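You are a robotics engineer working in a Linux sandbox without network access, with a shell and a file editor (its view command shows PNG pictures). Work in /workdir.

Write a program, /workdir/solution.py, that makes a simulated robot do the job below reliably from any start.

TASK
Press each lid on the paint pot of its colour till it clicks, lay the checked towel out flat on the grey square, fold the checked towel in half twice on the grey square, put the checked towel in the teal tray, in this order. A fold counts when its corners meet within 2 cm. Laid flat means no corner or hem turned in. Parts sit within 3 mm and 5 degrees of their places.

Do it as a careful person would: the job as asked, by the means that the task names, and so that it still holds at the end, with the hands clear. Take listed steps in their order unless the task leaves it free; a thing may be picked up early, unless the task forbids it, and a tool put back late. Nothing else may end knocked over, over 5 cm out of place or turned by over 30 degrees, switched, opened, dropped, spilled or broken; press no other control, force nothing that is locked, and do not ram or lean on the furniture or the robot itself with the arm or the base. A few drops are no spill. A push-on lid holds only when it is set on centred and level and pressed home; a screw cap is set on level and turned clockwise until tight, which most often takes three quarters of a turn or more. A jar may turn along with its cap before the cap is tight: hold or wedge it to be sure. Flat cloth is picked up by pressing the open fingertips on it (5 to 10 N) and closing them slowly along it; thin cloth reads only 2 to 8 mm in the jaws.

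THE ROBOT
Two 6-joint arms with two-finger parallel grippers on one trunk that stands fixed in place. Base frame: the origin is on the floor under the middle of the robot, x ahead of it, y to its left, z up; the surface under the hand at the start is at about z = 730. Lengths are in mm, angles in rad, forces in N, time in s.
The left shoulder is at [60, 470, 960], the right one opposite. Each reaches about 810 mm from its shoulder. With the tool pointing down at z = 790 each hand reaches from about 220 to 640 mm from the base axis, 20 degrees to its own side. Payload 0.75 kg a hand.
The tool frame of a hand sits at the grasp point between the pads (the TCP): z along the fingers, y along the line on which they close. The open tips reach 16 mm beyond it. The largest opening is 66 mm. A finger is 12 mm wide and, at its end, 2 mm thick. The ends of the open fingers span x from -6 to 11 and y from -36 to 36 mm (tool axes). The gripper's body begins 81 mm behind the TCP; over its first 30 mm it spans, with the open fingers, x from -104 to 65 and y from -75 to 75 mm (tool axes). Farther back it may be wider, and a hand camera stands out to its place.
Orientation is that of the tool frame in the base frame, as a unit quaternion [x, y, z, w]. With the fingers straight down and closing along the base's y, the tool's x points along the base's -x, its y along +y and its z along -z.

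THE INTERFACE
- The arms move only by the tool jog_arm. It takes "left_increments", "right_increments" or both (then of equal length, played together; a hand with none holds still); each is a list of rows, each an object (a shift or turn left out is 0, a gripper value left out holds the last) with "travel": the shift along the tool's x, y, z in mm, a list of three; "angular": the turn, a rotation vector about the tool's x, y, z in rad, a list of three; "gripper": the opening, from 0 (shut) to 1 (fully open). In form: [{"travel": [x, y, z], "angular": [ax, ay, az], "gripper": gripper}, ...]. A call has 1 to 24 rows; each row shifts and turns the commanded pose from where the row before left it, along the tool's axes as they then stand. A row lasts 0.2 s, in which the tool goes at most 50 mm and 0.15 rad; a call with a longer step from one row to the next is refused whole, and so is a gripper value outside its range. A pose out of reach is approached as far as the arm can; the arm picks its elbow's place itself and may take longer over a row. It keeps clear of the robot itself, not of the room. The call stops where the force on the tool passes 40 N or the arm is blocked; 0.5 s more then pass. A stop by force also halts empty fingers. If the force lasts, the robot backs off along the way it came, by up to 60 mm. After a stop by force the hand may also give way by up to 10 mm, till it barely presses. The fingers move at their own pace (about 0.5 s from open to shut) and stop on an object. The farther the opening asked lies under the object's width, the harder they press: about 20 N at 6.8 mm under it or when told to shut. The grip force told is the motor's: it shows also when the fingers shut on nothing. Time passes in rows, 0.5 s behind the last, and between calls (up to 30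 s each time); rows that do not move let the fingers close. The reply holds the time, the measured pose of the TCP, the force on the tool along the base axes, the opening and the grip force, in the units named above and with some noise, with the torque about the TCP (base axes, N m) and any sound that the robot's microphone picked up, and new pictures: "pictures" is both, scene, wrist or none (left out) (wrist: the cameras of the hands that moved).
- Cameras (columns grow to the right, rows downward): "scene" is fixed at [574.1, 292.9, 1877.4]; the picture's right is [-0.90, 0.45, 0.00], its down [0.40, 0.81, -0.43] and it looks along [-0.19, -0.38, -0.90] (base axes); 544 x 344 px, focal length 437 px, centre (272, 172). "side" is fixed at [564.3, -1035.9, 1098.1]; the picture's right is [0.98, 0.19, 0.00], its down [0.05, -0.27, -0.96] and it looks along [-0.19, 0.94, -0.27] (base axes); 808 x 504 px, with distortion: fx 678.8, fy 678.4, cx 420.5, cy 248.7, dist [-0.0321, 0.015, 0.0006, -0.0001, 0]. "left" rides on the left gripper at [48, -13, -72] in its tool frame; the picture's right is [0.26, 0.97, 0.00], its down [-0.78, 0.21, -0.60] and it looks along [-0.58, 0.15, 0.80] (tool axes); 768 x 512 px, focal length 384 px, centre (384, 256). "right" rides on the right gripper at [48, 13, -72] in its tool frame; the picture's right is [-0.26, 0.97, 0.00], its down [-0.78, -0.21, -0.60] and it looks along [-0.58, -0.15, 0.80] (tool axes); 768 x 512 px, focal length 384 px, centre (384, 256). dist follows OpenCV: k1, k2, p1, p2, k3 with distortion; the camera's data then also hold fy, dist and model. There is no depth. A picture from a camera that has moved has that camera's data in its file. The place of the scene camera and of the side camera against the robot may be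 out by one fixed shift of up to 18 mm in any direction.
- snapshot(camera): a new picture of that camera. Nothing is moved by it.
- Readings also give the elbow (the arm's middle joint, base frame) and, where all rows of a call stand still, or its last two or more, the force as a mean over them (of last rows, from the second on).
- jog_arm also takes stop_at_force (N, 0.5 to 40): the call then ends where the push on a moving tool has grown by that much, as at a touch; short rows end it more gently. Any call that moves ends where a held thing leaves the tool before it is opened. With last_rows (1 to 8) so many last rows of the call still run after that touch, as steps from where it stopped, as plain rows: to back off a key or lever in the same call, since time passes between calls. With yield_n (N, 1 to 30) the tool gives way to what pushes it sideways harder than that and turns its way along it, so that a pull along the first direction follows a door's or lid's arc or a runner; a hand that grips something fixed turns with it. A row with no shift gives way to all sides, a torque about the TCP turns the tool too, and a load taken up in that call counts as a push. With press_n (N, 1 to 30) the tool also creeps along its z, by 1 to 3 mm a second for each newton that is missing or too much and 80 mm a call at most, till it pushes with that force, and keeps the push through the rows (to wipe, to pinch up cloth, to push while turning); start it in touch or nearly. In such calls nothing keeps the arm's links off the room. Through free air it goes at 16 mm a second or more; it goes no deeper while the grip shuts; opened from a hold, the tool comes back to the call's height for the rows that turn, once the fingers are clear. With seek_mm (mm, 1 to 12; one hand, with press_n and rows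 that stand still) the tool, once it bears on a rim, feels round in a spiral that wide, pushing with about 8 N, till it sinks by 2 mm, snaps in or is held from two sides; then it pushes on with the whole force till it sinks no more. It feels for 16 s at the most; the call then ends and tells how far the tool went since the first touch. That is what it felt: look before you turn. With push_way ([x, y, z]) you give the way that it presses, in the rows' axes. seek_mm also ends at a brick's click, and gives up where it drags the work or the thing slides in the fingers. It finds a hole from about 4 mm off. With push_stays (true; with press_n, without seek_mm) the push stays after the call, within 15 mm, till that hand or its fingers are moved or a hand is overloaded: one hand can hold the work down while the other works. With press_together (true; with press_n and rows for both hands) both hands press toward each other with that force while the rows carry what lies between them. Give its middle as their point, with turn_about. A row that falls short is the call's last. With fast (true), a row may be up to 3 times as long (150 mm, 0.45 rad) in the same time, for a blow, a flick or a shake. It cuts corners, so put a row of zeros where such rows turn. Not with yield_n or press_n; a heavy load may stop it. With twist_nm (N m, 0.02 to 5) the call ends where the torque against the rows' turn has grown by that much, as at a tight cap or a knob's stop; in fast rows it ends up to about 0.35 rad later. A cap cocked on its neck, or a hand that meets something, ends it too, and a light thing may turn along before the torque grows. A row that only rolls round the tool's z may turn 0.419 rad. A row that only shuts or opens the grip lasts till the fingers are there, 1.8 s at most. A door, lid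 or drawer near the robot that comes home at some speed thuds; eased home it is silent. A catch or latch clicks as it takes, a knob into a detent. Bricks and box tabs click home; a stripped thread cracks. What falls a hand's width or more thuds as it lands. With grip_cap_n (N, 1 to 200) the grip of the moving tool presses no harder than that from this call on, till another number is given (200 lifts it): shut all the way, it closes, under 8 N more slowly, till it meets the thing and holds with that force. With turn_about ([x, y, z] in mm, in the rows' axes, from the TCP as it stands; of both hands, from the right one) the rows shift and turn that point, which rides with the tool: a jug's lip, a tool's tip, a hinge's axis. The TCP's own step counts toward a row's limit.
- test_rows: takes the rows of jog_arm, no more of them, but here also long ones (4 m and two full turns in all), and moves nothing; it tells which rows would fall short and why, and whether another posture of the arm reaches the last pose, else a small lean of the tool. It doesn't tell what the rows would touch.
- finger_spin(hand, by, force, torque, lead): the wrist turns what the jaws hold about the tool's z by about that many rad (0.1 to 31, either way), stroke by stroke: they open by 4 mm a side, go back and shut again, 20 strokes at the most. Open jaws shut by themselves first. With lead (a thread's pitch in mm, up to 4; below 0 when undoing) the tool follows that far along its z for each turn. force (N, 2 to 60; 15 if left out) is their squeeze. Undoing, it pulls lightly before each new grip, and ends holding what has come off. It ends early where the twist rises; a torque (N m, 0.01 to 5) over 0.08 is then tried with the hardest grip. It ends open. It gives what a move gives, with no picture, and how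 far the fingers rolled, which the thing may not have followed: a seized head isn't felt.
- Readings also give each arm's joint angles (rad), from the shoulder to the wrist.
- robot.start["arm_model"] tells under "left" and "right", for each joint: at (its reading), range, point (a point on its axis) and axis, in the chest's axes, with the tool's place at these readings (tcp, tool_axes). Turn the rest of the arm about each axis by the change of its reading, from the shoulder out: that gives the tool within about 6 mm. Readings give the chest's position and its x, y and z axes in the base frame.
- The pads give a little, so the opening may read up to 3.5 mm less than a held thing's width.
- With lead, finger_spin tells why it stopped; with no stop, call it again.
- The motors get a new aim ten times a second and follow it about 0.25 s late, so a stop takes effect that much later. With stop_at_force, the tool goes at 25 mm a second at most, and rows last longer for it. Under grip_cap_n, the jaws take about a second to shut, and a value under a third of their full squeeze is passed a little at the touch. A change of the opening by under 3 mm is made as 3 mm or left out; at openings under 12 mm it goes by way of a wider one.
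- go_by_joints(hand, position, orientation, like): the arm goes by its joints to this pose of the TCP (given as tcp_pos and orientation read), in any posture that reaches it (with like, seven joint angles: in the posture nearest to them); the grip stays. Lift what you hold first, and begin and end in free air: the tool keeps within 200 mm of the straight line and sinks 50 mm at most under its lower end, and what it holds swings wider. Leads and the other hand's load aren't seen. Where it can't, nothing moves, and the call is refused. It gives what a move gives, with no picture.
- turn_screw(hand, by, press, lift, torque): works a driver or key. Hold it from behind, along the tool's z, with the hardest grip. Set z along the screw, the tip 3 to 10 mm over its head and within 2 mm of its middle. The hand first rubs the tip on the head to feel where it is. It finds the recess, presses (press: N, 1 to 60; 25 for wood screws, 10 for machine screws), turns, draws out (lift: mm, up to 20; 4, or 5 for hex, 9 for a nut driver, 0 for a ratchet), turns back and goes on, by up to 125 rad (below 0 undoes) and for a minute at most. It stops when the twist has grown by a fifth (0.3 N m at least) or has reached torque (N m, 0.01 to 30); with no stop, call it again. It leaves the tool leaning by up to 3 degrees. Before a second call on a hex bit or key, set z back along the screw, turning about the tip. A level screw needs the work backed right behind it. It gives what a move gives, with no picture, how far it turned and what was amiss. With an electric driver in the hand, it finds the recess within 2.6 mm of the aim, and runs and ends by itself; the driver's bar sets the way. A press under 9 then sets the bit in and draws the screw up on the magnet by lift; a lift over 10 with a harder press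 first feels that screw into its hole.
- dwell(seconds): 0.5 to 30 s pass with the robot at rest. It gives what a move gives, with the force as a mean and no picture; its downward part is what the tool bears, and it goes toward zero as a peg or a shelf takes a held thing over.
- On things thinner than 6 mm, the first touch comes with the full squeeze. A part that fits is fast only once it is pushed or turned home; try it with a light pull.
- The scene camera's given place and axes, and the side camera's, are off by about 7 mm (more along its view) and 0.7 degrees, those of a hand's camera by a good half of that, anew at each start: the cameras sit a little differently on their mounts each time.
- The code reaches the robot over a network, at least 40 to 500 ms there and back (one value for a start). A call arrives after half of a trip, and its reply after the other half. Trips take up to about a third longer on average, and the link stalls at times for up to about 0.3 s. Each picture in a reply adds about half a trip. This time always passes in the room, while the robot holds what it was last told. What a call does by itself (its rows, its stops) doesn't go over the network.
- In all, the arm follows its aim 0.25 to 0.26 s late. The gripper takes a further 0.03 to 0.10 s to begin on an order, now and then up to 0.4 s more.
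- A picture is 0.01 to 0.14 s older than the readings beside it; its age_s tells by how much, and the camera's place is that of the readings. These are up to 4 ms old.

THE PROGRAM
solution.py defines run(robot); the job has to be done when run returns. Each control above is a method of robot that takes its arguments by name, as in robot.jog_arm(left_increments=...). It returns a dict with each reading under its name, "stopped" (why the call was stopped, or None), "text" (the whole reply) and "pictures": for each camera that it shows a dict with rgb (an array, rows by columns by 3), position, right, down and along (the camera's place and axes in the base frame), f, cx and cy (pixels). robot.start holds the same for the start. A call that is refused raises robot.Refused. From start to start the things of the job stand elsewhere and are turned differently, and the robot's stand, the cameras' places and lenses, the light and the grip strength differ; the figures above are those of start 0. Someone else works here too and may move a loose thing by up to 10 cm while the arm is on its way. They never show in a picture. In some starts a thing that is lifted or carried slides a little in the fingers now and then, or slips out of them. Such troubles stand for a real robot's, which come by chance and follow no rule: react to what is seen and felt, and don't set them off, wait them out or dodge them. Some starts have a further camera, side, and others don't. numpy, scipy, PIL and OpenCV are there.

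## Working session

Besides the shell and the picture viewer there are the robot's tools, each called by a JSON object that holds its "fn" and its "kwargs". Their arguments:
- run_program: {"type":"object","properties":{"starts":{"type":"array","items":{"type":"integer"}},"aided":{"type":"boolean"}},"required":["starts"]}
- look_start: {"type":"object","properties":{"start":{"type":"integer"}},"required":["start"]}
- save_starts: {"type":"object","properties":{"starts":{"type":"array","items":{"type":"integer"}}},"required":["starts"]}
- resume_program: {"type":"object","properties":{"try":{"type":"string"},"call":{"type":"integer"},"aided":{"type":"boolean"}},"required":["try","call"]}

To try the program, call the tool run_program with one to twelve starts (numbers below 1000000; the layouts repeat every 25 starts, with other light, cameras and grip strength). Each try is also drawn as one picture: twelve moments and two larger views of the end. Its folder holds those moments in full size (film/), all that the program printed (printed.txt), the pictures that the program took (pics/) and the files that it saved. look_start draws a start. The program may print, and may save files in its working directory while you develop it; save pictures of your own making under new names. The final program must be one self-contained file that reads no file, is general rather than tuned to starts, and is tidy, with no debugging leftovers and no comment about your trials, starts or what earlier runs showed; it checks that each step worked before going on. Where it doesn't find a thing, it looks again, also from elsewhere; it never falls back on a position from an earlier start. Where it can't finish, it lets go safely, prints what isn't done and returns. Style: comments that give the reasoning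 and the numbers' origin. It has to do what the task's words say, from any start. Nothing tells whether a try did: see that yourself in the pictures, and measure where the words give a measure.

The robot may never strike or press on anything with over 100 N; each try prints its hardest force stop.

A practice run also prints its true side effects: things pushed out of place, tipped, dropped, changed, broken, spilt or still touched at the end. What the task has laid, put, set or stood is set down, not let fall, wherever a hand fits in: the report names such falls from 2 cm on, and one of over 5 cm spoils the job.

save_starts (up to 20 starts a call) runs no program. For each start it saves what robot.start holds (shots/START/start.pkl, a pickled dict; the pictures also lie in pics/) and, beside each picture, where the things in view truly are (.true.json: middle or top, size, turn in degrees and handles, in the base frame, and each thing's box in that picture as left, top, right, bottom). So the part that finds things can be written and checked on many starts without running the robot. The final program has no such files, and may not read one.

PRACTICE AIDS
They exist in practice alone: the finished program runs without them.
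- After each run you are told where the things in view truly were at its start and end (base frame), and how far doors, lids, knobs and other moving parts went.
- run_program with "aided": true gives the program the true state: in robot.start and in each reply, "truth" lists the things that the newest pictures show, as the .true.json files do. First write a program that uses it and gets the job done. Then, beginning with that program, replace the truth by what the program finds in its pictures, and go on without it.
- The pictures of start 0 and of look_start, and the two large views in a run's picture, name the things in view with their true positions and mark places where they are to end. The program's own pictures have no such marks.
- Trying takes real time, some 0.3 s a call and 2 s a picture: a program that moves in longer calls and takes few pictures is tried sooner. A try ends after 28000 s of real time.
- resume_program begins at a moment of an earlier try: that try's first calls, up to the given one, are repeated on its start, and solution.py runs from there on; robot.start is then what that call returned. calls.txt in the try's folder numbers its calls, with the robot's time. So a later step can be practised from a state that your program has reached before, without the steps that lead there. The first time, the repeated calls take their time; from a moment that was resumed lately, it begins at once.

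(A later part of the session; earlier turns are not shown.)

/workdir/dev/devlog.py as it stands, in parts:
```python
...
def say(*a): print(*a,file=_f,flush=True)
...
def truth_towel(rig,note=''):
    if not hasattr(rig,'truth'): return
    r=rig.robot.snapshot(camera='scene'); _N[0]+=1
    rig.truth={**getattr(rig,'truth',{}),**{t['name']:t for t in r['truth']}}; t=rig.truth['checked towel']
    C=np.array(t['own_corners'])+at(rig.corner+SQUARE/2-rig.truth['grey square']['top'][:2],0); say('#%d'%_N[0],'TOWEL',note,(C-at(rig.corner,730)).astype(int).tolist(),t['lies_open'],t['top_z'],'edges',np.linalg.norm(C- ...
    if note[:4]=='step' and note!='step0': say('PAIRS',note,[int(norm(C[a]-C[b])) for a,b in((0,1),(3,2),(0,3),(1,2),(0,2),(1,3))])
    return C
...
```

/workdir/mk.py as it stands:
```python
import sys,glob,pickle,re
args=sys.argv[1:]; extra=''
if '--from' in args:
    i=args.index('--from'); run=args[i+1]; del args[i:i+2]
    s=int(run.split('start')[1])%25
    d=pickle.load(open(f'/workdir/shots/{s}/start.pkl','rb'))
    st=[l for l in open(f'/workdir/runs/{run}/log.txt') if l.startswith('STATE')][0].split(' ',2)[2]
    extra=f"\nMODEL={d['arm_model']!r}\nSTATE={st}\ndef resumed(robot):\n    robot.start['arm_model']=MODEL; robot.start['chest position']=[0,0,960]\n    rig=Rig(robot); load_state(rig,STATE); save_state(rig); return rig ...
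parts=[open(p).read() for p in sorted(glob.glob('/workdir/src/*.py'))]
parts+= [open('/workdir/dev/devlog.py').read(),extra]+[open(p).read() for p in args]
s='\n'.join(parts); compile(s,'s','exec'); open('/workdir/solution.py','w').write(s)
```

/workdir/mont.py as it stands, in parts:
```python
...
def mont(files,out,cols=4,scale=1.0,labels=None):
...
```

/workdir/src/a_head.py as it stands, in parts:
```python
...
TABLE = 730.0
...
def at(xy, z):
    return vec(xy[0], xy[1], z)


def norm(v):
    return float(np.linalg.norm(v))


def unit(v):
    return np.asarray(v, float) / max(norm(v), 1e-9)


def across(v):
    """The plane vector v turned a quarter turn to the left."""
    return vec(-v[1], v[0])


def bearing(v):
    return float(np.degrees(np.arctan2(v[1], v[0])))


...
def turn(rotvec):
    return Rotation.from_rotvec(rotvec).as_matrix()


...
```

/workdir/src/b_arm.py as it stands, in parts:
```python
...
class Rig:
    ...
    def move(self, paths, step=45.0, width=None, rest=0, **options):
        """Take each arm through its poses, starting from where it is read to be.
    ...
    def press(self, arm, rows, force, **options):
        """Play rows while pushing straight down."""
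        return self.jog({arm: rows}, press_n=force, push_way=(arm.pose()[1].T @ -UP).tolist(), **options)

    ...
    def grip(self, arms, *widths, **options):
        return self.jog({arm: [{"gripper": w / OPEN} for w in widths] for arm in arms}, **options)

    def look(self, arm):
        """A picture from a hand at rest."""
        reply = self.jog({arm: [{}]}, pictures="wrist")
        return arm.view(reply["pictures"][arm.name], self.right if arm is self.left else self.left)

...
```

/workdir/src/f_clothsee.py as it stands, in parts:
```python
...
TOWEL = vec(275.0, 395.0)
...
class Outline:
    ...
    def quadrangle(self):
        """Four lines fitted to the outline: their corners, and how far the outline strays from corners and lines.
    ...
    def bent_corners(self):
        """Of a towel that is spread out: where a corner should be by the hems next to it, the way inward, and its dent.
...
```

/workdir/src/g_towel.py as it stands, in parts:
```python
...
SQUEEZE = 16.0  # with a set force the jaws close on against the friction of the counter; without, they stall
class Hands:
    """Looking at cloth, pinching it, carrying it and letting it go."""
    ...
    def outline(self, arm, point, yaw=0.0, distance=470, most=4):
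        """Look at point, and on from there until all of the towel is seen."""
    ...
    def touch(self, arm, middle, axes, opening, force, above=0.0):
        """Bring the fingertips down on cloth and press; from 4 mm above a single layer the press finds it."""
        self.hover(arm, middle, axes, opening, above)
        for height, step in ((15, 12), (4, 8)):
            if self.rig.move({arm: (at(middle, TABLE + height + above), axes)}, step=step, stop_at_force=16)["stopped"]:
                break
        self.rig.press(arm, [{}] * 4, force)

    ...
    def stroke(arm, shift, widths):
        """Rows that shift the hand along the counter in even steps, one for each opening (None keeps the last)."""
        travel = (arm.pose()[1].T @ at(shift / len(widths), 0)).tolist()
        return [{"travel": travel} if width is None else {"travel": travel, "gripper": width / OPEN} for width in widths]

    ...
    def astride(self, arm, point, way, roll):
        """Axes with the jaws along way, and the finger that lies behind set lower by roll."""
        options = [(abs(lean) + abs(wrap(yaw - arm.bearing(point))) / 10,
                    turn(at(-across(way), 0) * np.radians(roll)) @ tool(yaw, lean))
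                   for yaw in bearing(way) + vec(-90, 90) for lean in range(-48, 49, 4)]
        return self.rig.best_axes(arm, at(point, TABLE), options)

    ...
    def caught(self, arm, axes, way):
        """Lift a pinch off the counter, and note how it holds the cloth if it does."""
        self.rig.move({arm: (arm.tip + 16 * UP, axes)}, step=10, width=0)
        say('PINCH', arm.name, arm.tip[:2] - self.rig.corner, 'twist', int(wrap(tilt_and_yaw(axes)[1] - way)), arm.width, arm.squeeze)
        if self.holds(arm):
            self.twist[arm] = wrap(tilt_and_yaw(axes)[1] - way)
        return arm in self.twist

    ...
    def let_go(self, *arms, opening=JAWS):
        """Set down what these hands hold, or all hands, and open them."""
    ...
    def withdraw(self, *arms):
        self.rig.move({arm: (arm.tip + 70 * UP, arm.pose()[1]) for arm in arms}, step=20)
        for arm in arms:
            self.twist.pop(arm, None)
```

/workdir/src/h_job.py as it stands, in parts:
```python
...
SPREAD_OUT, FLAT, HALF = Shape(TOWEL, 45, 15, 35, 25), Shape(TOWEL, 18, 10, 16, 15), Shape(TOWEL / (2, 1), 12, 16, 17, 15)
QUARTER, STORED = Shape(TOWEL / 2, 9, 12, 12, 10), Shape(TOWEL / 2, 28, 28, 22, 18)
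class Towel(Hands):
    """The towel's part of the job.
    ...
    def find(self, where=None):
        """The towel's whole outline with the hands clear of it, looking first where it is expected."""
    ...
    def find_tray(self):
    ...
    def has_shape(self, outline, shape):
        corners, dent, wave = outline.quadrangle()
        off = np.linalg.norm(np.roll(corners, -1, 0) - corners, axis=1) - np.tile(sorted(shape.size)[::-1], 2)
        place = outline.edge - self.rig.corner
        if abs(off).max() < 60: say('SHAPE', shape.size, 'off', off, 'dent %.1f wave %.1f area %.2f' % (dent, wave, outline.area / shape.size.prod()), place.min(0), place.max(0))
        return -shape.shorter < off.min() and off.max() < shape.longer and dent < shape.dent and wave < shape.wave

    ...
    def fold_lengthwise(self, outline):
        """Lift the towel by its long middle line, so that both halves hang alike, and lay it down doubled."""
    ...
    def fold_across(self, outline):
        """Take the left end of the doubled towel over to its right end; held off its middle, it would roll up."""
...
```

View /workdir/tmp/m.png

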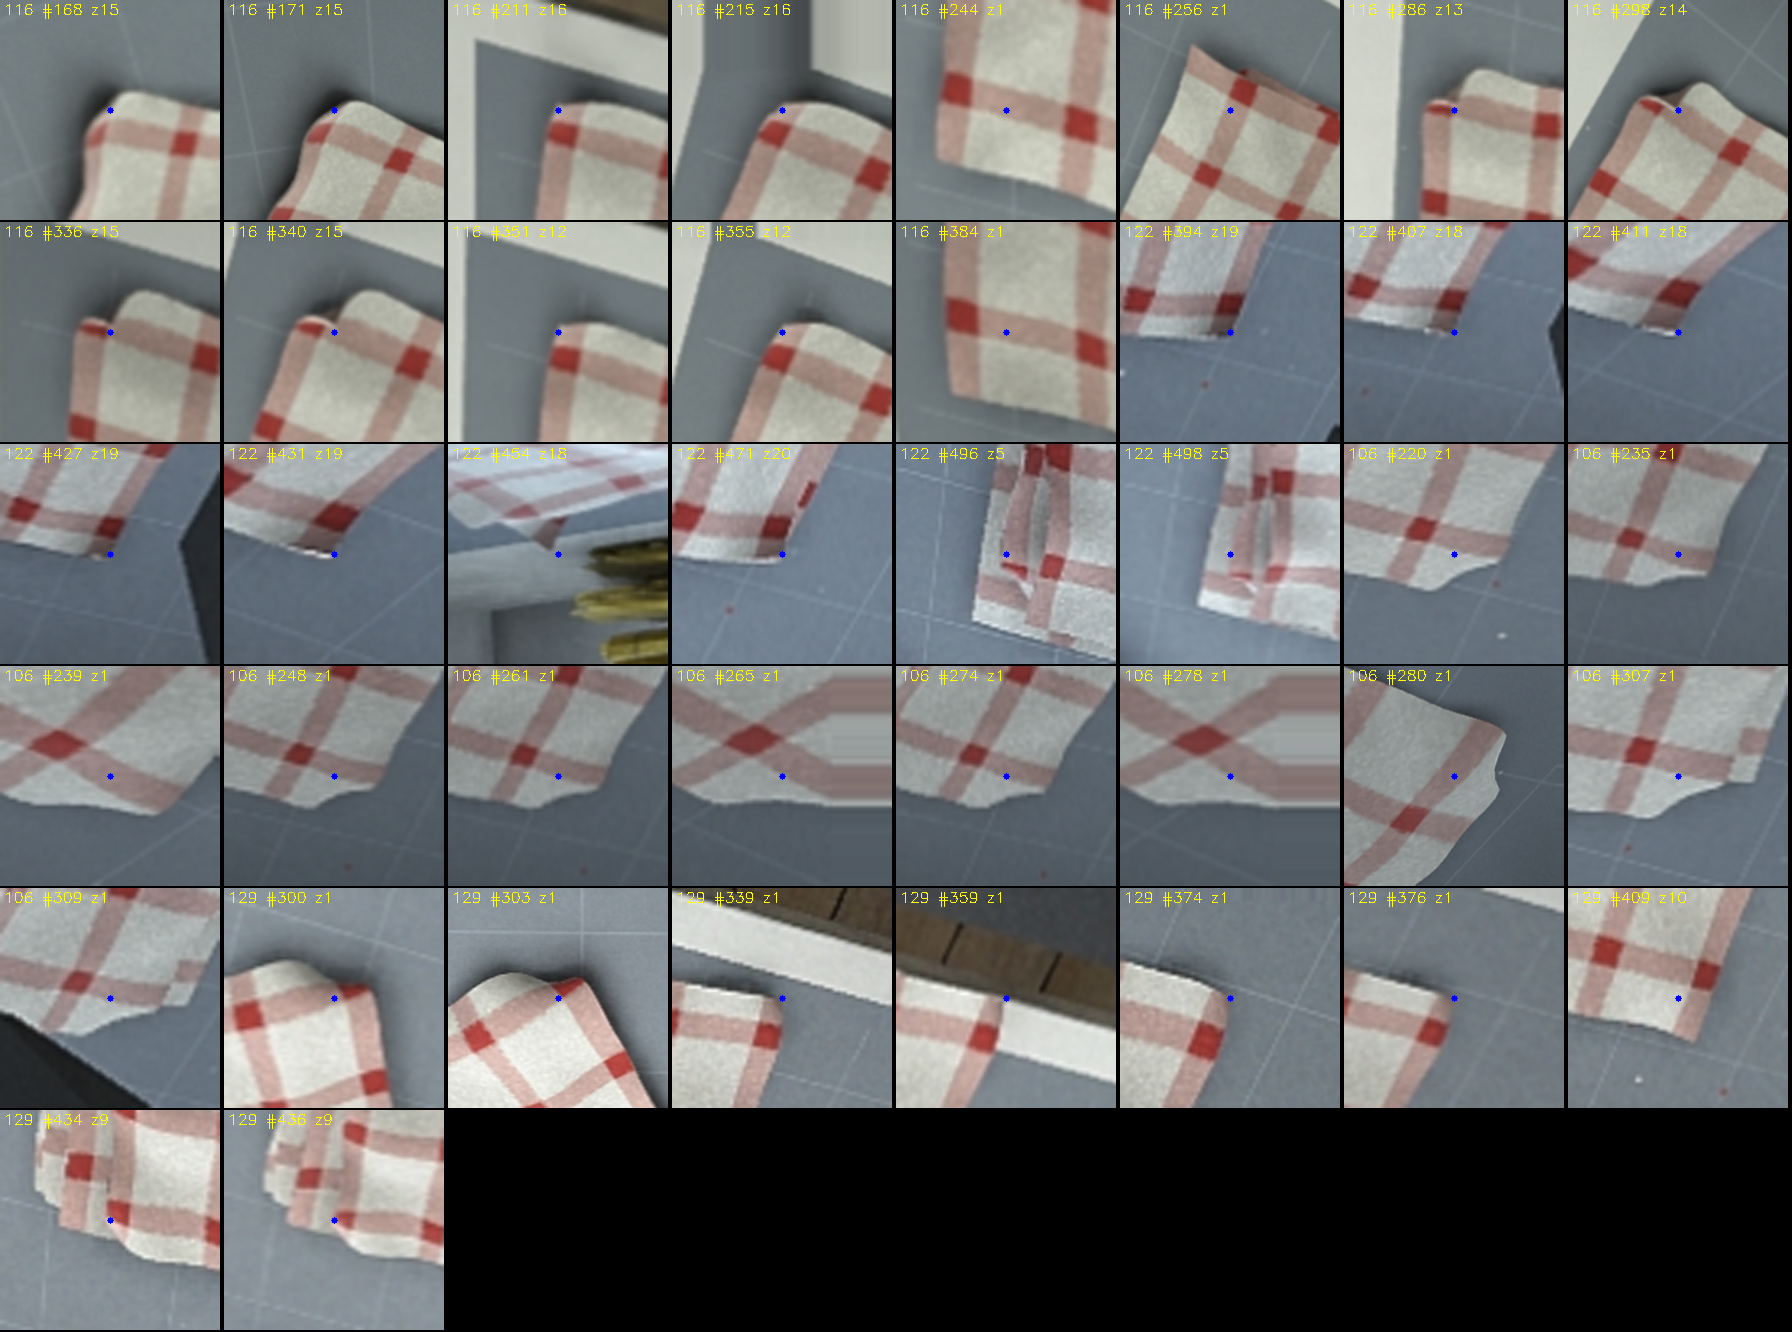

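```bash
cd /workdir && cat > tmp/sp.py <<'EOF'
import sys,re; sys.path.insert(0,'/workdir')
import numpy as np
# which true corner each pinch was nearest to
for s in sys.argv[2:]:
    print('==',s); C=None; out=[]
    for l in open(f'/workdir/runs/{sys.argv[1]}_start{s}/log.txt'):
        w=l.split()
        if not w: continue
        if ' TOWEL ' in l:
            C=np.array(eval(re.search(r'\[\[.*\]\]',l).group(0)))
            if w[2] in('drawn',): out.append('drawn'+str(C[:,:2].tolist()).replace(', ',','))
        if w[0]=='OUTLINE': n=w[1]
        if w[0]=='HEMS': out.append(f'\n #{n}')
        if w[0]=='TIP' and C is not None:
            p=np.array([float(x) for x in re.findall(r'-?\d+\.?\d*',l)[:2]]); d=np.linalg.norm(C[:,:2]-p,axis=1); out.append('%s(%d,%d)c%d:%d'%('C' if 'Corner' in l else 'T',*p,d.argmin(),d.min()))
        if w[0]=='PINCH': out.append(f'{w[1][0].upper()}{w[-2]}')
        if w[0]=='TAUT': out.append('taut'+w[1])
    print(' '.join(out))
EOF
python3 tmp/sp.py 080 137 132 129 110 109 122 106 | cut -c1-200
```

```text
== 137

 #110 L5.4 drawn[[90,487],[79,408],[95,156],[153,256]] 
 #132 T(49,130)c2:52 L2.7 drawn[[87,46],[82,154],[78,432],[42,358]] C(86,45)c0:0 R2.7 taut397 T(87,339)c3:2 L3.5 taut327 
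 #208 T(39,83)c3:32 L1.9 drawn[[64,242],[170,109],[119,313],[40,420]] 
 #228 T(208,121)c1:40 L3.0 drawn[[164,313],[118,433],[13,145],[137,67]] T(138,69)c3:2 R0.0 T(156,70)c3:20 R1.9 taut354 
 #277 T(158,52)c3:2 L2.7 drawn[[77,181],[150,91],[90,445],[89,442]] T(164,68)c1:26 R2.2 taut386 
 #320 T(124,76)c1:34 L3.0 drawn[[101,349],[96,432],[97,131],[94,84]] T(102,63)c3:22 R4.6 
 #354 T(97,64)c3:29 L4.3 drawn[[101,92],[123,71],[94,321],[107,448]] T(118,70)c1:4 R3.5 taut340 
 #394 T(177,73)c1:92 L0.0 T(192,76)c1:108 L3.8 drawn[[148,391],[154,373],[68,95],[62,148]] T(70,100)c2:6 R4.3 
 #436 T(69,102)c2:4 L5.1 drawn[[91,44],[39,142],[88,459],[89,388]] C(91,44)c0:0 R3.0 taut398 T(140,375)c3:32 L9.2 T(131,367)c3:25 L2.7 taut318 
 #522 T(72,85)c1:28 L5.9 drawn[[96,416],[95,441],[28,456],[31,392]] 
 #542 
 #547 T(151,385)c0:52 L4.3 drawn[[120,422],[159,416],[30,120],[113,215]] 
 #570 T(26,125)c2:6 L3.8 drawn[[140,52],[100,197],[96,478],[110,364]] T(131,55)c0:9 R4.3 
 #604 T(136,54)c0:9 L4.1 drawn[[97,488],[118,354],[54,55],[80,185]] T(49,60)c2:6 R3.2 taut380 
 #647 T(149,33)c2:9 L4.6 drawn[[114,73],[129,144],[79,460],[129,266]] T(113,78)c0:5 R3.5 taut340
== 132
L4.9 drawn[[94,551],[70,489],[112,212],[129,351]] 
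 #131 T(201,213)c2:89 L4.6 drawn[[48,160],[113,283],[121,514],[93,481]] C(35,161)c0:12 R3.0 taut362 
 #173 T(149,86)c0:96 L1.5 drawn[[97,493],[98,444],[99,199],[152,234]] 
 #199 T(96,201)c2:3 L3.0 drawn[[30,187],[91,212],[88,536],[50,516]] T(175,174)c1:92 R2.7 taut362 
 #242 T(34,62)c0:16 L3.8 drawn[[99,563],[116,472],[89,173],[75,227]] C(90,172)c2:1 R3.0 taut358 
 #284 C(74,37)c2:1 L3.0 drawn[[78,84],[75,236],[97,551],[79,402]] C(78,83)c0:1 R2.7 taut440 C(121,430)c3:5 L2.3 taut329 
 #368 
 #385 
 #402 C(21,446)c3:5 L2.3 C(28,71)c0:3 R2.7 taut344 
 #439 C(44,494)c2:3 L2.7 C(53,105)c1:9 R2.7 taut341 
 #490 
 #505 L2.3 R2.3 L6.1 R4.6
== 129

 #107 L4.4 drawn[[62,543],[64,502],[59,210],[129,360]] 
 #129 T(137,203)c2:79 L2.2 drawn[[95,132],[131,254],[109,544],[75,490]] C(97,130)c0:3 R2.6 taut385 
 #171 T(50,78)c0:7 L2.6 drawn[[93,572],[67,407],[135,150],[58,198]] T(129,151)c2:5 R0.0 T(151,158)c2:18 R2.9 taut326 
 #218 T(166,99)c2:91 L0.0 T(164,71)c2:68 L0.0 T(162,43)c2:50 L2.2 drawn[[32,237],[12,338],[88,533],[135,451]] 
 #260 C(32,234)c0:2 L2.4 drawn[[108,541],[86,414],[94,74],[165,222]] C(92,76)c2:3 R2.9 taut441 C(90,335)c1:16 L2.2 taut333 
 #341 
 #363 L2.2 R2.2 L3.3 R4.4
== 110

 #114 L9.2 drawn[[66,481],[83,459],[66,115],[129,298]] 
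 #136 T(65,120)c2:5 L2.5 drawn[[80,79],[136,235],[114,483],[76,348]] T(78,86)c0:8 R2.8 taut394 
 #178 T(44,33)c0:2 L3.0 drawn[[104,497],[105,331],[139,36],[59,161]] T(138,38)c2:2 R3.0 taut418 T(103,333)c1:31 L2.2 taut326 
 #261 
 #274 
 #287 C(18,403)c1:3 L2.5 C(33,31)c2:8 R2.5 taut345 
 #325 
 #338 
 #356 
 #378 
 #398 C(53,457)c0:2 L2.5 C(49,64)c3:5 R2.5 taut349 
 #450 L2.2 R2.0 L11.0 
 #534 C(177,399)c1:2 L2.0 drawn[[142,311],[59,454],[127,153],[46,68]] T(44,70)c3:2 R0.0 T(35,70)c3:10 R2.8 taut381 
 #582 T(123,29)c3:5 L9.8 drawn[[88,210],[18,119],[130,427],[116,496]] T(17,123)c1:4 R3.2 taut317 
 #622 T(108,31)c1:10 L2.2 drawn[[108,327],[96,467],[67,167],[112,144]] 
 #648 T(110,148)c3:5 L7.8 drawn[[94,243],[76,99],[125,332],[80,502]] T(67,86)c1:15 R0.0 T(95,94)c1:19 R2.0 taut385
== 109

 #160 R4.2 
 #180 T(76,105)c1:3 L5.8 drawn[[151,598],[72,547],[2,294],[141,398]] 
 #202 C(138,271)c3:126 L3.2 drawn[[131,210],[115,182],[184,523],[101,480]] C(112,178)c1:4 R2.4 taut361 
 #246 T(113,43)c1:3 L8.0 drawn[[74,366],[98,553],[108,208],[87,113]] C(87,107)c3:5 R0.0 C(83,108)c3:5 R2.4 taut421 C(81,168)c2:2 R2.2 taut317 
 #339 
 #352 L2.2 R2.2 L5.0 R11.6 R6.6
== 122

 #104 L7.6 drawn[[109,532],[90,479],[86,163],[167,239]] 
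 #126 C(171,239)c3:4 L2.4 drawn[[147,159],[49,68],[65,295],[116,490]] C(47,63)c1:4 R2.7 taut443 
 #179 C(14,238)c0:0 L2.4 drawn[[103,511],[83,290],[94,62],[112,134]] C(95,61)c2:1 R2.7 taut441 T(97,388)c1:67 L2.2 taut331 
 #257 T(187,145)c1:82 L11.9 drawn[[89,519],[70,423],[204,254],[90,228]] 
 #280 C(34,269)c3:69 L2.2 drawn[[62,207],[112,100],[140,380],[71,477]] C(116,95)c1:6 R2.2 taut386 
 #321 T(76,46)c1:5 L2.2 drawn[[81,362],[121,523],[56,172],[109,88]] C(104,86)c3:4 R0.0 C(104,81)c3:8 R2.2 taut402 C(35,362)c0:2 L2.7 taut333 
 #411 L2.2 R2.2 L2.8 R8.0
== 106

 #112 R3.1 
 #132 T(64,160)c0:2 L2.7 drawn[[93,533],[78,400],[149,91],[125,250]] 
 #154 C(149,91)c2:0 L2.7 drawn[[102,95],[33,213],[104,543],[53,359]] T(100,97)c0:3 R2.4 taut429 C(139,158)c1:2 R2.4 taut321 
 #239 
 #252 
 #265 L2.4 R2.4 
 #309 T(141,424)c2:2 L3.7 C(177,35)c1:13 R2.9 taut352 
 #352 C(67,129)c1:0 L0.0 C(58,119)c1:13 L2.4 drawn[[82,313],[101,539],[51,176],[162,164]] C(169,157)c3:10 R2.0 taut435 C(60,153)c2:5 L2.4 
 #433 C(224,463)c1:25 L2.4 drawn[[139,389],[103,548],[99,251],[68,117]] 
 #455 C(69,108)c3:8 L2.6 drawn[[35,218],[171,139],[66,375],[97,527]] T(213,143)c1:42 R2.7 taut390 
 #497 T(-23,139)c0:25 L2.4 drawn[[121,542],[116,391],[135,96],[41,255]] T(141,100)c2:7 R1.5 taut409 C(114,325)c1:0 L2.6 taut313 
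 #583 T(76,-37)c3:90 R3.6 
 #609 T(111,-65)c3:74 R4.4 
 #631 T(93,141)c2:4 L4.9 drawn[[123,224],[24,378],[85,567],[120,358]] 
 #651 T(127,225)c0:4 L4.1 drawn[[116,543],[120,426],[145,158],[69,318]] T(144,164)c2:6 R2.6 taut376 
 #695 T(135,28)c2:3 L3.6 drawn[[148,115],[52,224],[81,524],[91,376]] T(152,118)c0:5 R11.1
```

```bash
cd /workdir && python3 - <<'EOF'
from mont import mont
import re
fs=[];ls=[]
for s,ns in (('137',[228,277,320,354,394,436,604,647]),('132',[131,173,199,242,284]),('129',[129,171,218,260]),('110',[136,178,582,622]),('109',[202,246])):
    for n in ns: fs.append(f'runs/080_start{s}/o{n:03d}.png'); ls.append(f'{s} #{n}')
mont(fs,'/workdir/tmp/m.png',4,0.62,ls)
EOF
```

```text
(no output)
```

View /workdir/tmp/m.png

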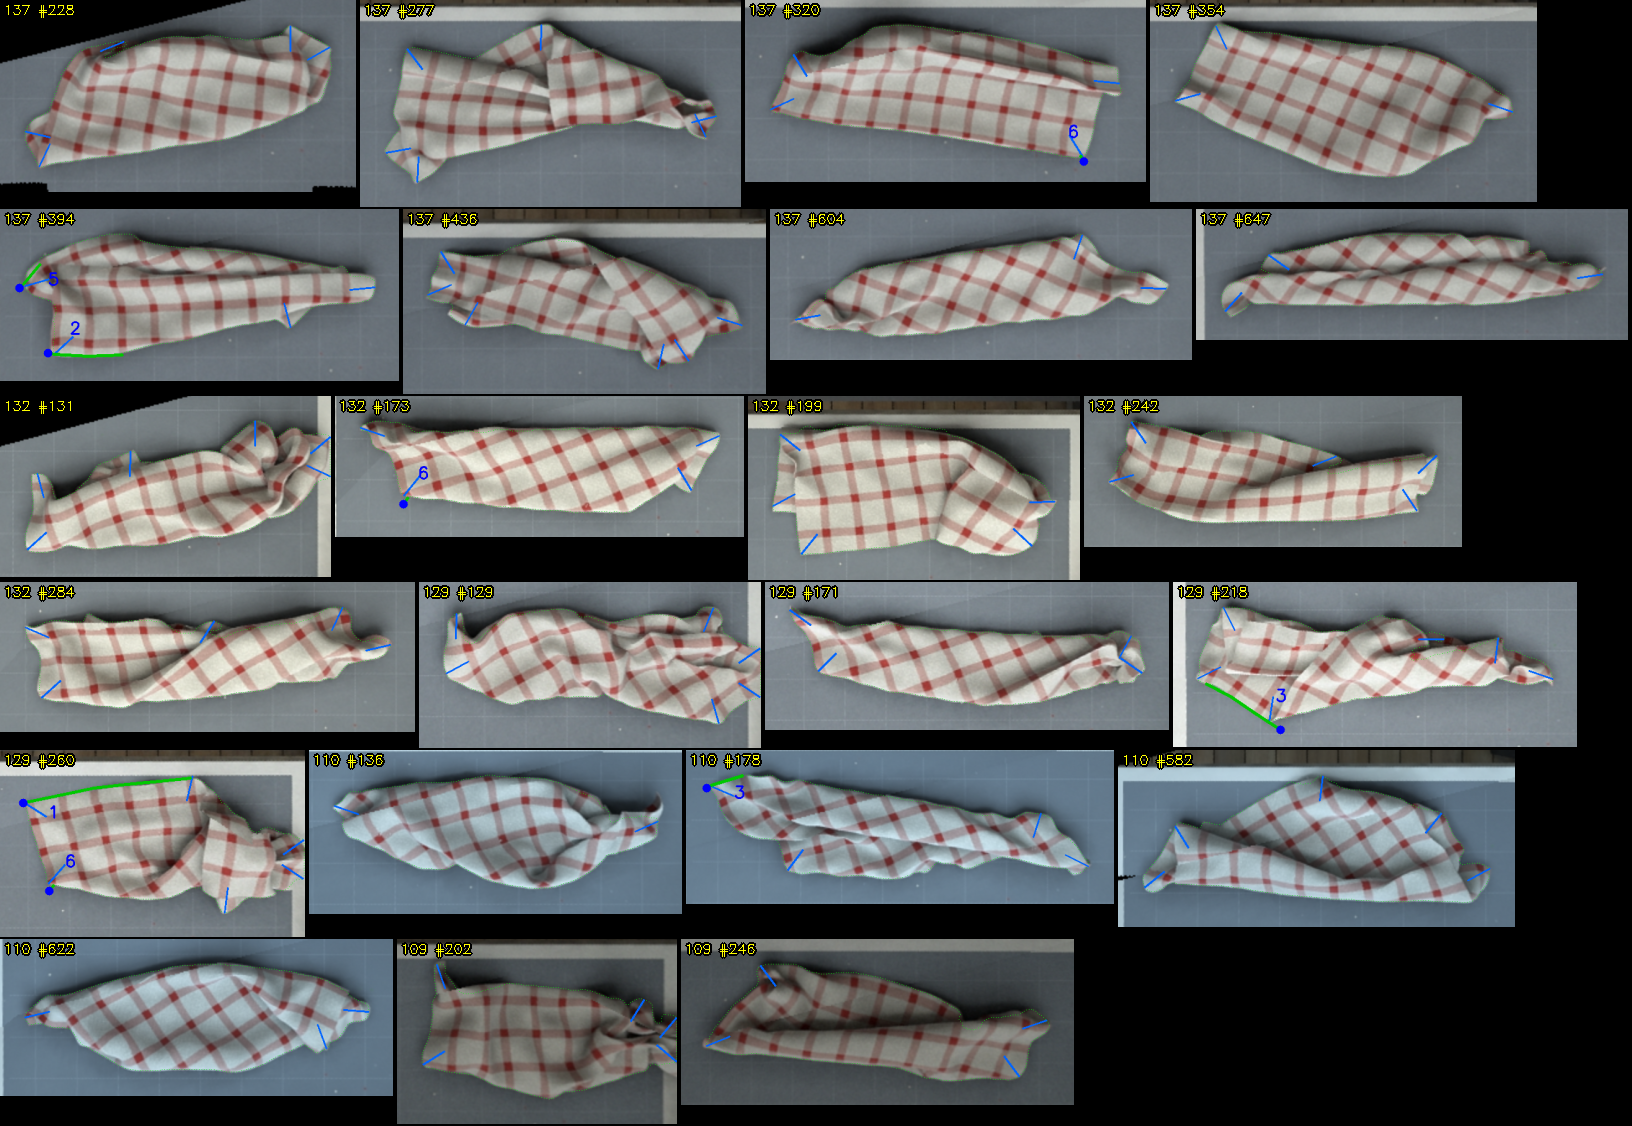

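```bash
cd /workdir && grep -h -B0 "TAUT" runs/080_start1{37,32,29,10,09,22,06,13,48}/log.txt | cut -c1-150 | sort -k2 -n | awk '$2>355'; grep -n -A12 -B22 "TAUT 326" runs/080_start129/log.txt | cut -c1-170 | head -60
```

```text
TAUT 358 [11.4 10.2 10.3 10.5 10.7 12.7 16.5]
TAUT 361 [12.3 12.8 10.8 11.1 11.5 12.9 13.7 18.3]
TAUT 362 [11.1  8.6 11.7 10.2 13.5 14.6]
TAUT 362 [11.3 10.6 11.1 10.2 12.4 14.5 21.3]
TAUT 376 [10.3 11.8 10.  10.  10.2  9.9 12.5 15.9]
TAUT 379 [ 8.8  9.1  9.9 14. ]
TAUT 380 [ 8.8 10.1  8.8 10.3  9.8 12.5 14.9]
TAUT 380 [10.3  9.8 10.   9.1 10.2 12.9 15.1]
TAUT 381 [10.2 10.3  9.   9.4 12.4 16. ]
TAUT 381 [10.9 10.4 10.9 14.1 17.6]
TAUT 385 [10.9 12.   9.6 11.4 13.1 14.7]
TAUT 385 [11.7  9.7 10.   9.4 10.1 12.1 12.7 16.8]
TAUT 386 [ 8.7  7.5  8.5  9.  11.5 12.9]
TAUT 386 [ 9.6 10.   9.8 11.5 11.  14.  19.8]
TAUT 390 [10.6 11.5 11.1 10.7 14.5 17.5]
TAUT 394 [10.6  9.1  9.2  9.8 10.6 12.  15.2]
TAUT 397 [10.7  9.4  8.6  9.7 10.4 10.7 15.6]
TAUT 398 [ 9.6  9.5 10.3  9.7 11.  13.8 17.8]
TAUT 400 [ 9.6  9.7 10.3 10.3 11.5 12.9 16.3]
TAUT 402 [10.  10.1  9.1  9.6 10.6 11.6 15. ]
TAUT 405 [ 9.2  8.6  8.9  9.   8.9  9.8 12.  15.5]
TAUT 409 [11.  10.2 10.3 10.6 12.9 17. ]
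TAUT 412 [ 9.   9.2  9.5  9.   9.6 12.9 16.9]
TAUT 418 [10.2  8.7 10.4 11.9 13.5 14.9]
TAUT 421 [11.5  9.7  9.8 10.8 11.7 12.5 14.5 17.1]
TAUT 429 [11.4 10.7 10.4 11.  10.3 12.  14.  19. ]
TAUT 431 [ 9.5  8.8  9.4 10.3 10.7 12.3 15.1]
TAUT 435 [ 8.8  8.7  9.4 10.7  9.1 11.  10.8 14.2]
TAUT 435 [ 9.7 10.7 10.2  9.7 10.9  9.4 10.1 11.1  9.3 12.  13.7 16.2]
TAUT 439 [ 8.9 10.2  9.9 10.1 10.7 13.6 13.9]
TAUT 440 [10.1  9.6 10.3 11.1 11.8 13.2 16.5]
TAUT 441 [ 6.9  8.1 10.2  7.1  7.8 10.6 10.3 13.6]
TAUT 441 [10.3  9.6  9.3 11.2 10.5 14.9]
TAUT 443 [ 8.4  9.   8.6  7.9  9.8  8.4 12.6 13.2]
265-PINCH right [126.6 199.8] twist -15 0.0 0.2
266-#197 outline/view_of/travel r t=374/932 [342.5  45.3 892.4] roll -4.9 lean 10 F [ 0  0 -3] w 66.0 0.0 
267-#198 outline/view_of/look r t=374/935 [342.3  44.7 893.3] roll -4.9 lean 10 F [ 0 -1 -4] w 66.0 0.1 
268-OUTLINE 198 33086 [([77, 198], 10), ([151, 158], 8), ([198, 245], 11)]
269-TIP [151.6 158.8] Tip 102  shift [0. 0.]
270-#199 touch/hover/travel r t=378/950 [364.3 120.9 771.2] roll -0.0 lean 28 F [0 2 1] w 49.9 0.1 
271-#200 take/pinch/touch r t=380/955 [363.8 120.6 743.1] roll 0.3 lean 27 F [-4 -7  2] w 49.9 0.0 
272-#201 take/pinch/touch r t=381/960 [365.6 122.9 738.4] roll 0.2 lean 28 F [ 0 -1  4] w 49.9 0.4 
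273-#202 pinch/touch/press r t=383/964 [366.2 124.3 738. ] roll 0.3 lean 29 F [-2 -5 10] w 49.9 0.1 
274-#203 take/pinch/press r t=386/976 [365.7 127.6 738.4] roll -0.0 lean 30 F [-4 -6  9] w 3.1 16.3 
275-#204 show_ears/take/caught r t=387/980 [364.6 123.4 745.4] roll 0.0 lean 27 F [-2 -3 -2] w 2.9 15.9 
276-PINCH right [140.1 209.8] twist -30 2.9 15.9
277-#205 show_ears/carry/shift r t=390/990 [319.9 -13.  995.3] roll 0.2 lean 2 F [ 1 -1 -4] w 2.9 15.6 
278-#205 show_ears/carry/shift l t=390/990 [320.3 275.2 994.2] roll 0.5 lean 1 F [-2  3 -1] w 2.6 16.8 
279-#206 spread/show_ears/stretch l t=391/993 [320.5 279.8 995.1] roll 0.5 lean 1 F [ 3 -3  0] w 2.6 17.2 
280-#206 spread/show_ears/stretch r t=391/993 [318.4 -17.9 997. ] roll 0.2 lean 3 F [5 8 3] w 2.9 16.3 
281-#207 spread/show_ears/stretch l t=392/997 [320.6 286.3 995.9] roll 0.7 lean 1 F [ 3 -4  2] w 2.6 16.5 
282-#207 spread/show_ears/stretch r t=392/997 [317.9 -23.5 996.9] roll 0.2 lean 3 F [5 8 2] w 2.9 15.4 
283-#208 spread/show_ears/stretch l t=393/1000 [320.4 290.7 995.7] roll 0.7 lean 1 F [ 4 -5  2] w 2.6 16.8 
284-#208 spread/show_ears/stretch r t=393/1000 [317.1 -27.9 996.9] roll 0.2 lean 3 F [ 5 10  2] w 2.9 15.8 
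285-#209 spread/show_ears/stretch l t=394/1003 [318.8 294.  995.8] roll 0.7 lean 1 F [ 2 -8  1] w 2.6 17.5 
286-#209 spread/show_ears/stretch r t=394/1003 [314.9 -31.7 998.2] roll 0.4 lean 3 F [ 4 11  1] w 3.1 15.8 
287:TAUT 326 [11.2 11.9 14.5 18.7]
288-#210 show_ears/carry/shift r t=396/1010 [321.3 -18.  759.1] roll -0.2 lean 0 F [-3 -3  1] w 2.9 15.9 
289-#210 show_ears/carry/shift l t=396/1010 [321.7 303.1 762.5] roll 0.5 lean 1 F [ 2 -3  2] w 2.6 16.6 
290-#211 run/let_go/grip l t=398/1014 [321.3 306.3 759.6] roll 0.1 lean 0 F [0 0 1] w 49.5 0.1 
291-#211 run/let_go/grip r t=398/1014 [323.1 -19.1 756.4] roll -0.4 lean 1 F [-3 -5  1] w 50.4 0.1 
292-#212 run/let_go/withdraw l t=399/1016 [322.3 306.1 829.4] roll 0.2 lean 1 F [-1  1 -3] w 49.5 0.0 
293-#212 run/let_go/withdraw r t=399/1016 [322.3 -20.6 827.4] roll -0.4 lean 1 F [ 0 -1 -3] w 50.4 0.1 
294-#213 TOWEL step0 [[126, 443, 3], [83, 266, 1], [116, 23, 1], [43, 72, 15]] 0.33 772.0 edges [182.2 245.2  89.  380.4]
295-#214 find/park/travel r t=402/1020 [ 294.4 -414.9  980.2] roll 1.9 lean 2 F [3 1 0] w 66.0 0.1 
296-#215 outline/view_of/travel l t=406/1022 [ 308.5  143.  1093.6] roll 0.5 lean 1 F [-4  4 -4] w 65.6 0.0 
297-#216 outline/view_of/look l t=407/1024 [ 308.3  142.2 1094.7] roll 0.4 lean 1 F [-4  4 -3] w 65.6 0.1 
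298-#217 outline/view_of/travel l t=409/1027 [ 195.7   44.3 1095.7] roll 0.4 lean 1 F [ 2 -7  4] w 65.6 0.2 
299-#218 outline/view_of/look l t=410/1029 [ 195.2   44.4 1095.6] roll 0.5 lean 1 F [ 3 -8  4] w 65.6 0.0 
```

```bash
cd /workdir && for d in runs/079* runs/075* runs/074*; do awk -v d=$d '/ t=[0-9]+\//{match($0,/t=[0-9]+\/[0-9]+/); t=substr($0,RSTART,RLENGTH)} /TOWEL step0/{last=$0} /HALFWAY|^FOLD/{f=last; ft=t} /TOWEL step1/{sub(/ edges.*/,"",f); s=$0; sub(/ edges.*/,"",s); print d,ft,f; print "      ",s} /PAIRS step1/{print "      ",$0}' $d/log.txt | sed 's/, /,/g; s/TOWEL //'; done | cut -c1-140; grep -n -E "NEAR|bring_near|MIDDLE|PINCH|HALFWAY|fold_lengthwise" runs/080_start148/log.txt | sed -n '8,40p' | cut -c1-170
```

```text
runs/079_start125 t=700/2282 #370 step0 [[97,420,1],[364,416,1],[366,22,2],[97,26,1]] 0.99 741.0
       #403 step1 [[215,409,3],[215,401,4],[170,8,4],[181,18,12]] 0.52 747.0
       PAIRS step1 [8,16,392,395,403,384]
runs/079_start126 t=391/959 #186 step0 [[281,38,1],[7,52,8],[22,441,4],[294,434,1]] 1.0 739.0
       #219 step1 [[174,23,2],[171,36,1],[123,430,1],[156,404,1]] 0.54 753.0
       PAIRS step1 [13,42,381,396,410,368]
runs/079_start127 t=270/714 #139 step0 [[8,35,1],[278,36,1],[280,432,5],[5,426,6]] 1.0 738.0
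       #174 step1 [[169,21,2],[172,25,2],[178,419,9],[175,414,1]] 0.5 748.0
       PAIRS step1 [5,9,393,394,398,389]
runs/079_start129 t=323/918 #166 step0 [[69,6,1],[311,50,1],[320,419,1],[51,398,9]] 0.96 742.0
       #199 step1 [[173,18,3],[158,48,4],[175,421,1],[173,412,1]] 0.51 743.0
       PAIRS step1 [33,9,394,373,403,364]
runs/079_start132 t=292/729 #151 step0 [[17,91,1],[277,88,1],[314,465,4],[43,475,16]] 0.99 746.0
       #196 step1 [[164,62,8],[160,78,2],[179,458,9],[175,457,1]] 0.51 747.0
       PAIRS step1 [17,9,395,380,396,379]
runs/079_start133 t=636/1665 #326 step0 [[355,408,5],[85,451,1],[14,76,3],[279,19,7]] 0.99 738.0
       #370 step1 [[175,418,6],[169,415,4],[166,19,5],[172,22,13]] 0.5 750.0
       PAIRS step1 [7,10,396,396,399,393]
runs/079_start140 t=285/730 #141 step0 [[5,32,1],[275,21,1],[288,416,1],[14,425,4]] 1.0 737.0
       #185 step1 [[173,21,1],[175,20,2],[177,414,1],[173,416,1]] 0.5 748.0
       PAIRS step1 [2,4,395,394,393,396]
runs/079_start140 t=706/1995 #378 step0 [[9,28,1],[282,24,1],[280,421,1],[5,413,5]] 0.99 738.0
       #422 step1 [[170,18,1],[173,18,2],[177,414,3],[170,414,1]] 0.51 747.0
       PAIRS step1 [3,7,396,396,396,396]
runs/079_start144 t=521/1264 #233 step0 [[271,506,4],[4,456,1],[62,70,1],[330,117,2]] 0.99 737.0
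       #289 step1 [[174,457,8],[164,448,5],[166,57,5],[174,63,5]] 0.51 749.0
       PAIRS step1 [13,10,394,391,400,385]
runs/079_start146 t=237/678 #119 step0 [[284,21,1],[9,30,4],[17,411,1],[290,413,6]] 0.98 737.0
       #165 step1 [[175,19,2],[173,20,1],[173,416,1],[177,413,8]] 0.5 747.0
       PAIRS step1 [2,8,394,396,397,393]
runs/075_start103 t=243/726 #131 step0 [[25,23,5],[290,39,1],[283,433,1],[10,410,1]] 0.98 739.0
       #158 step1 [[183,14,3],[154,13,5],[174,405,14],[173,408,8]] 0.52 747.0
       PAIRS step1 [29,6,394,392,391,395]
runs/075_start105 t=617/1885 #287 step0 [[329,415,1],[55,412,1],[54,21,5],[325,25,5]] 0.99 741.0
       #315 step1 [[178,420,7],[174,412,5],[168,20,1],[175,26,9]] 0.51 745.0
       PAIRS step1 [9,12,394,392,400,386]
runs/075_start108 t=629/2202 #336 step0 [[282,421,1],[21,407,1],[28,20,6],[300,26,2]] 0.98 740.0
       #364 step1 [[174,411,7],[173,402,7],[137,9,1],[159,15,3]] 0.51 748.0
       PAIRS step1 [9,22,396,394,403,387]
runs/075_start119 t=761/2376 #417 step0 [[308,470,2],[37,455,1],[51,62,2],[324,79,1]] 0.99 738.0
       #457 step1 [[172,454,4],[161,454,1],[164,56,1],[173,61,4]] 0.5 749.0
       PAIRS step1 [11,10,393,398,398,393]
runs/074_start24  
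       #342 step1 [[171,52,2],[170,53,1],[142,447,1],[161,445,1]] 0.5 752.0
       PAIRS step1 [1,19,393,394,396,392]
runs/074_start8  
       #253 step1 [[175,412,4],[171,402,3],[154,9,1],[173,17,10]] 0.51 747.0
       PAIRS step1 [10,22,395,393,403,385]
347:#256 run/fold_lengthwise/grip l t=497/1156 [414.1  88.2 731.2] roll 0.5 lean 1 F [ 1 -1 11] w 19.1 0.1 
348:#257 run/fold_lengthwise/withdraw l t=499/1160 [414.4  88.5 794.9] roll -0.0 lean 0 F [ 0  1 -3] w 19.5 0.0 
351:#260 fold_lengthwise/raise_middle/look l t=503/1166 [426.6 410.9 776.2] roll 0.2 lean 1 F [0 0 2] w 50.5 0.1 
356:MIDDLE left first -3.9 tip -2.4
358:#266 run/fold_lengthwise/caught l t=514/1191 [428.5 415.2 744.1] roll -0.0 lean 0 F [ 0  1 -2] w 2.3 16.6 
359:PINCH left [147.1 356.2] twist 0 2.3 16.6
361:#268 run/fold_lengthwise/touch r t=520/1210 [412.2  87.  741.9] roll 0.0 lean 27 F [-5 -6  2] w 33.3 0.1 
362:#269 run/fold_lengthwise/touch r t=521/1213 [413.3  91.3 738.8] roll -0.1 lean 28 F [-4 -6  2] w 33.3 0.1 
363:#270 fold_lengthwise/touch/press r t=522/1218 [415.4  94.2 735.6] roll -0.2 lean 29 F [-4 -6  6] w 33.3 0.0 
364:#271 fold_lengthwise/debug_view/look r t=523/1221 [415.7  94.7 735.6] roll -0.3 lean 29 F [-4 -6  7] w 33.0 0.0 
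365:#272 run/fold_lengthwise r t=524/1225 [415.6  92.6 735.2] roll -0.2 lean 27 F [-4 -5  3] w 33.3 0.1 
366:#273 run/fold_lengthwise/grip r t=527/1233 [415.5  93.  735.3] roll -0.2 lean 27 F [-5 -6  4] w 2.3 15.6 
368:#275 run/fold_lengthwise/caught r t=529/1238 [413.5  91.5 746.7] roll 0.1 lean 27 F [ 5  6 -3] w 2.3 15.4 
369:PINCH right [132.1  32.6] twist -8 2.3 15.4
370:#276 fold_lengthwise/lift/shift l t=530/1244 [431.2 413.1 866.2] roll 0.1 lean 0 F [ 0  0 -2] w 2.3 16.1 
371:#276 fold_lengthwise/lift/shift r t=530/1244 [413.8  90.4 872.9] roll 0.3 lean 27 F [ 0  1 -3] w 2.3 15.6 
373:#278 fold_lengthwise/carry/shift r t=533/1253 [498.7 121.2 857.7] roll -20.7 lean 47 F [-4 -6  0] w 2.3 16.0 
374:#278 fold_lengthwise/carry/shift l t=533/1253 [499.4 445.1 861.8] roll -0.4 lean 0 F [-5 -1  0] w 2.3 15.9 
375:#279 fold_lengthwise/carry/shift r t=535/1260 [420.5 119.8 810.5] roll -12.2 lean 32 F [-4 -9  0] w 2.3 15.7 
376:#279 fold_lengthwise/carry/shift l t=535/1260 [416.6 441.1 812.3] roll 0.3 lean 0 F [ 4  0 -2] w 2.3 16.2 
377:#280 fold_lengthwise/carry/shift r t=538/1270 [337.1 120.9 746.2] roll -0.5 lean 31 F [2 2 1] w 2.3 15.6 
378:#280 fold_lengthwise/carry/shift l t=538/1270 [340.2 443.8 738.8] roll 0.4 lean 0 F [1 1 2] w 2.3 16.4 
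379:#281 run/fold_lengthwise/grip l t=543/1289 [338.  443.4 738. ] roll 0.0 lean 0 F [0 0 2] w 14.2 0.1 
380:#281 run/fold_lengthwise/grip r t=543/1289 [334.7 120.8 744.8] roll 0.1 lean 31 F [1 2 0] w 14.5 0.0 
381:#282 run/fold_lengthwise r t=545/1297 [313.6 119.  757. ] roll -0.4 lean 30 F [ 3  4 -2] w 14.5 0.1 
382:#282 run/fold_lengthwise l t=545/1297 [316.3 443.6 754.5] roll 0.6 lean 1 F [ 2  0 -3] w 14.2 0.0 
383:#283 run/fold_lengthwise/grip r t=546/1298 [313.3 118.8 757.1] roll -0.4 lean 30 F [ 2  4 -3] w 44.6 0.0 
384:#283 run/fold_lengthwise/grip l t=546/1298 [315.2 444.  754.5] roll 0.3 lean 0 F [ 1  0 -2] w 44.2 0.1 
385:#284 run/fold_lengthwise/withdraw r t=548/1300 [311.7 118.3 826.2] roll -0.3 lean 30 F [-1  0 -3] w 44.6 0.0 
386:#284 run/fold_lengthwise/withdraw l t=548/1300 [316.8 442.  826.8] roll 0.3 lean 1 F [ 0  0 -3] w 44.2 0.1 
418:NEAR
432:NEAR
456:PINCH left [102.2 361.2] twist 0 3.3 16.2
```

```bash
cd /workdir && awk '$2>395 && $2<412' runs/080_start116/calls.txt; grep -E "^#(20[4-9]|21[0-7]) " runs/080_start116/log.txt | cut -c1-120
cat > dev/e46.py <<'EOF'
def uncrease(T,arm,corner,inward,tilt,depth=19,opening=34):
    rig=T.rig
    axes=T.astride(arm,corner+depth*inward,inward,2)
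    T.touch(arm,corner+(depth-opening/2)*inward,axes,opening,6); rig.look(arm)
    rig.press(arm,T.stroke(arm,(opening/2-2)*inward,[*np.linspace(opening,14,4)[1:],0,0])+[{}],6,grip_cap_n=SQUEEZE)
    if not T.caught(arm,axes,bearing(inward)): 
        rig.grip([arm],30); T.withdraw(arm); return
    rig.look(arm); truth_towel(rig,'bit')
    p=corner+depth*inward; swung=turn(at(-across(inward),0)*np.radians(tilt))@axes
    rig.move({arm:[(at(p+25*inward,TABLE+45),axes),(at(p+90*inward,TABLE+70),swung)]},step=15); truth_towel(rig,'swung'); rig.look(arm)
    rig.move({arm:[(at(p+40*inward,TABLE+55),axes),(at(p+4*inward,TABLE+18),axes)]},step=15)
    T.let_go(opening=30); truth_towel(rig,'released'); rig.look(arm)
def pinch_edge(self, arm, edge, inward, depth, layers, roll=5, force=9, out=10):
    opening = depth + out
    axes = self.astride(arm, edge + depth * inward, inward, roll)
    self.touch(arm, edge + (depth - opening / 2) * inward, axes, opening, force, 2); self.rig.look(arm)
    ws=np.linspace(opening,14,8)
    for k in (1,3,5):
        self.rig.press(arm,[{}]*(3 if k==1 else 0)+self.stroke(arm,(ws[0]-ws[2])/2*inward,ws[k:k+2])+[{}],force,grip_cap_n=SQUEEZE,push_stays=True); self.rig.look(arm)
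    self.rig.press(arm, self.stroke(arm,8*inward,[14,0,0])+[{}, {}], force); self.rig.look(arm)
    ok=self.caught(arm, axes, bearing(inward)); self.rig.look(arm); truth_towel(self.rig,'bit')
    return ok
def draw_on(T,top,target,opening=62,force=8):
    arm=T.left; way=unit(target-top); lag=norm(target-top)
    pin=target+(-22,5)
    axes=T.astride(arm,pin,-way,1)
    T.touch(arm,pin-opening/2*way,axes,opening,force,6); T.rig.look(arm)
    T.rig.press(arm,T.stroke(arm,lag/2*way,np.linspace(opening,opening-lag,4)[1:])+[{},{}],force,grip_cap_n=SQUEEZE); T.rig.look(arm)
    T.withdraw(arm)
def fix(T):
    C=truth_towel(T.rig,'step2'); top=C[C[:,1].argmax(),:2]; target=C[C[:,1].argmin(),:2]
    if norm(top-target)>10:
        draw_on(T,top,target); truth_towel(T.rig,'step2'); T.find((130,130))
def begin(robot):
    rig=resumed(robot); T=Towel(rig); T.moved=True
    rig.truth={t['name']:t for t in robot.snapshot(camera='scene')['truth']}; T.find_tray(); return rig,T
EOF
cat > dev/e47.py <<'EOF'
def run(robot):
    rig,T=begin(robot); Hands.pinch_edge=pinch_edge
    o=T.find((150,230)); cs=o.quadrangle()[0]; c=cs[(cs@(1,1)).argmin()]
    for tilt in (35,55):
        oo=T.outline(T.left,c+(20,20),0,230,1)
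        C=truth_towel(rig); 
        if C[1,2]<737: break
        inward=unit(unit(C[0,:2]-C[1,:2])+unit(C[2,:2]-C[1,:2])); z=C[1,2]-731
        c=C[1,:2]-(15-np.sqrt(max(0,225-z*z)))*inward; say('CORNER',c-rig.corner)
        uncrease(T,T.left,c,inward,tilt)
    o=T.find((150,230)); T.has_shape(o,FLAT); say('BENT',o.bent_corners()); truth_towel(rig,'flat')
    T.fold_lengthwise(o); T.let_go(); truth_towel(rig,'step1')
    o=T.find((150,230)); T.has_shape(o,HALF)
    T.fold_across(o); T.let_go(); o=T.find((130,130)); T.has_shape(o,QUARTER); fix(T)
EOF
python3 mk.py dev/e46.py dev/e47.py --from 080_start116
```

```text
208 396.7 s jog_arm
209 398.2 s jog_arm
210 399.1 s jog_arm
211 400.9 s jog_arm
212 401.9 s jog_arm
213 403.9 s jog_arm
214 404.8 s jog_arm
215 406.7 s jog_arm
216 407.6 s jog_arm
#204 drag/slide/withdraw l t=387/930 [521.4 132.6 797. ] roll 0.4 lean 6 F [-2  0 -2] w 66.0 0.0 
#205 TOWEL step0 [[279, 3, 1], [9, 34, 16], [28, 407, 6], [293, 395, 1]] 0.98 746.0 edges [272.2 373.6 265.3 392.2]
#206 find/park/travel r t=391/935 [ 306.2 -415.5  981.1] roll 1.0 lean 1 F [3 0 2] w 66.0 0.1 
#207 outline/view_of/travel l t=397/941 [ 345.6  144.  1064.3] roll 0.5 lean 1 F [ 0  0 -2] w 66.0 0.0 
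#208 outline/view_of/travel l t=398/943 [ 321.4  146.4 1097.7] roll 0.2 lean 1 F [ 0  0 -3] w 66.0 0.1 
#209 outline/view_of/look l t=399/945 [ 320.9  146.5 1098.5] roll 0.1 lean 1 F [ 0  0 -2] w 66.0 0.1 
#210 outline/view_of/travel l t=401/947 [ 197.    90.9 1098.6] roll 0.3 lean 0 F [ 2 -5  4] w 66.0 0.1 
#211 outline/view_of/look l t=402/949 [ 196.    91.  1098.2] roll 0.3 lean 0 F [ 3 -5  3] w 66.0 0.2 
#212 outline/view_of/travel l t=404/951 [ 375.3   24.6 1059.8] roll -14.7 lean 20 F [-1  2 -1] w 66.0 0.0 
#213 outline/view_of/look l t=405/953 [ 376.7   23.3 1059.9] roll -15.1 lean 20 F [-1  2  0] w 66.0 0.0 
#214 outline/view_of/travel l t=407/956 [ 232.2   -8.5 1065.7] roll -17.6 lean 20 F [ 2 -6  3] w 66.0 0.1 
#215 outline/view_of/look l t=408/958 [ 231.5   -8.  1065.3] roll -17.5 lean 20 F [ 2 -7  2] w 66.0 0.1 
#216 raise_middle/hover/travel l t=412/963 [402.  271.  774.6] roll -0.7 lean 1 F [ 0 -1  2] w 51.0 0.1 
#217 fold_lengthwise/raise_middle/look l t=413/966 [401.6 271.2 772.2] roll -0.7 lean 1 F [ 0 -1  2] w 51.0 0.0 
```

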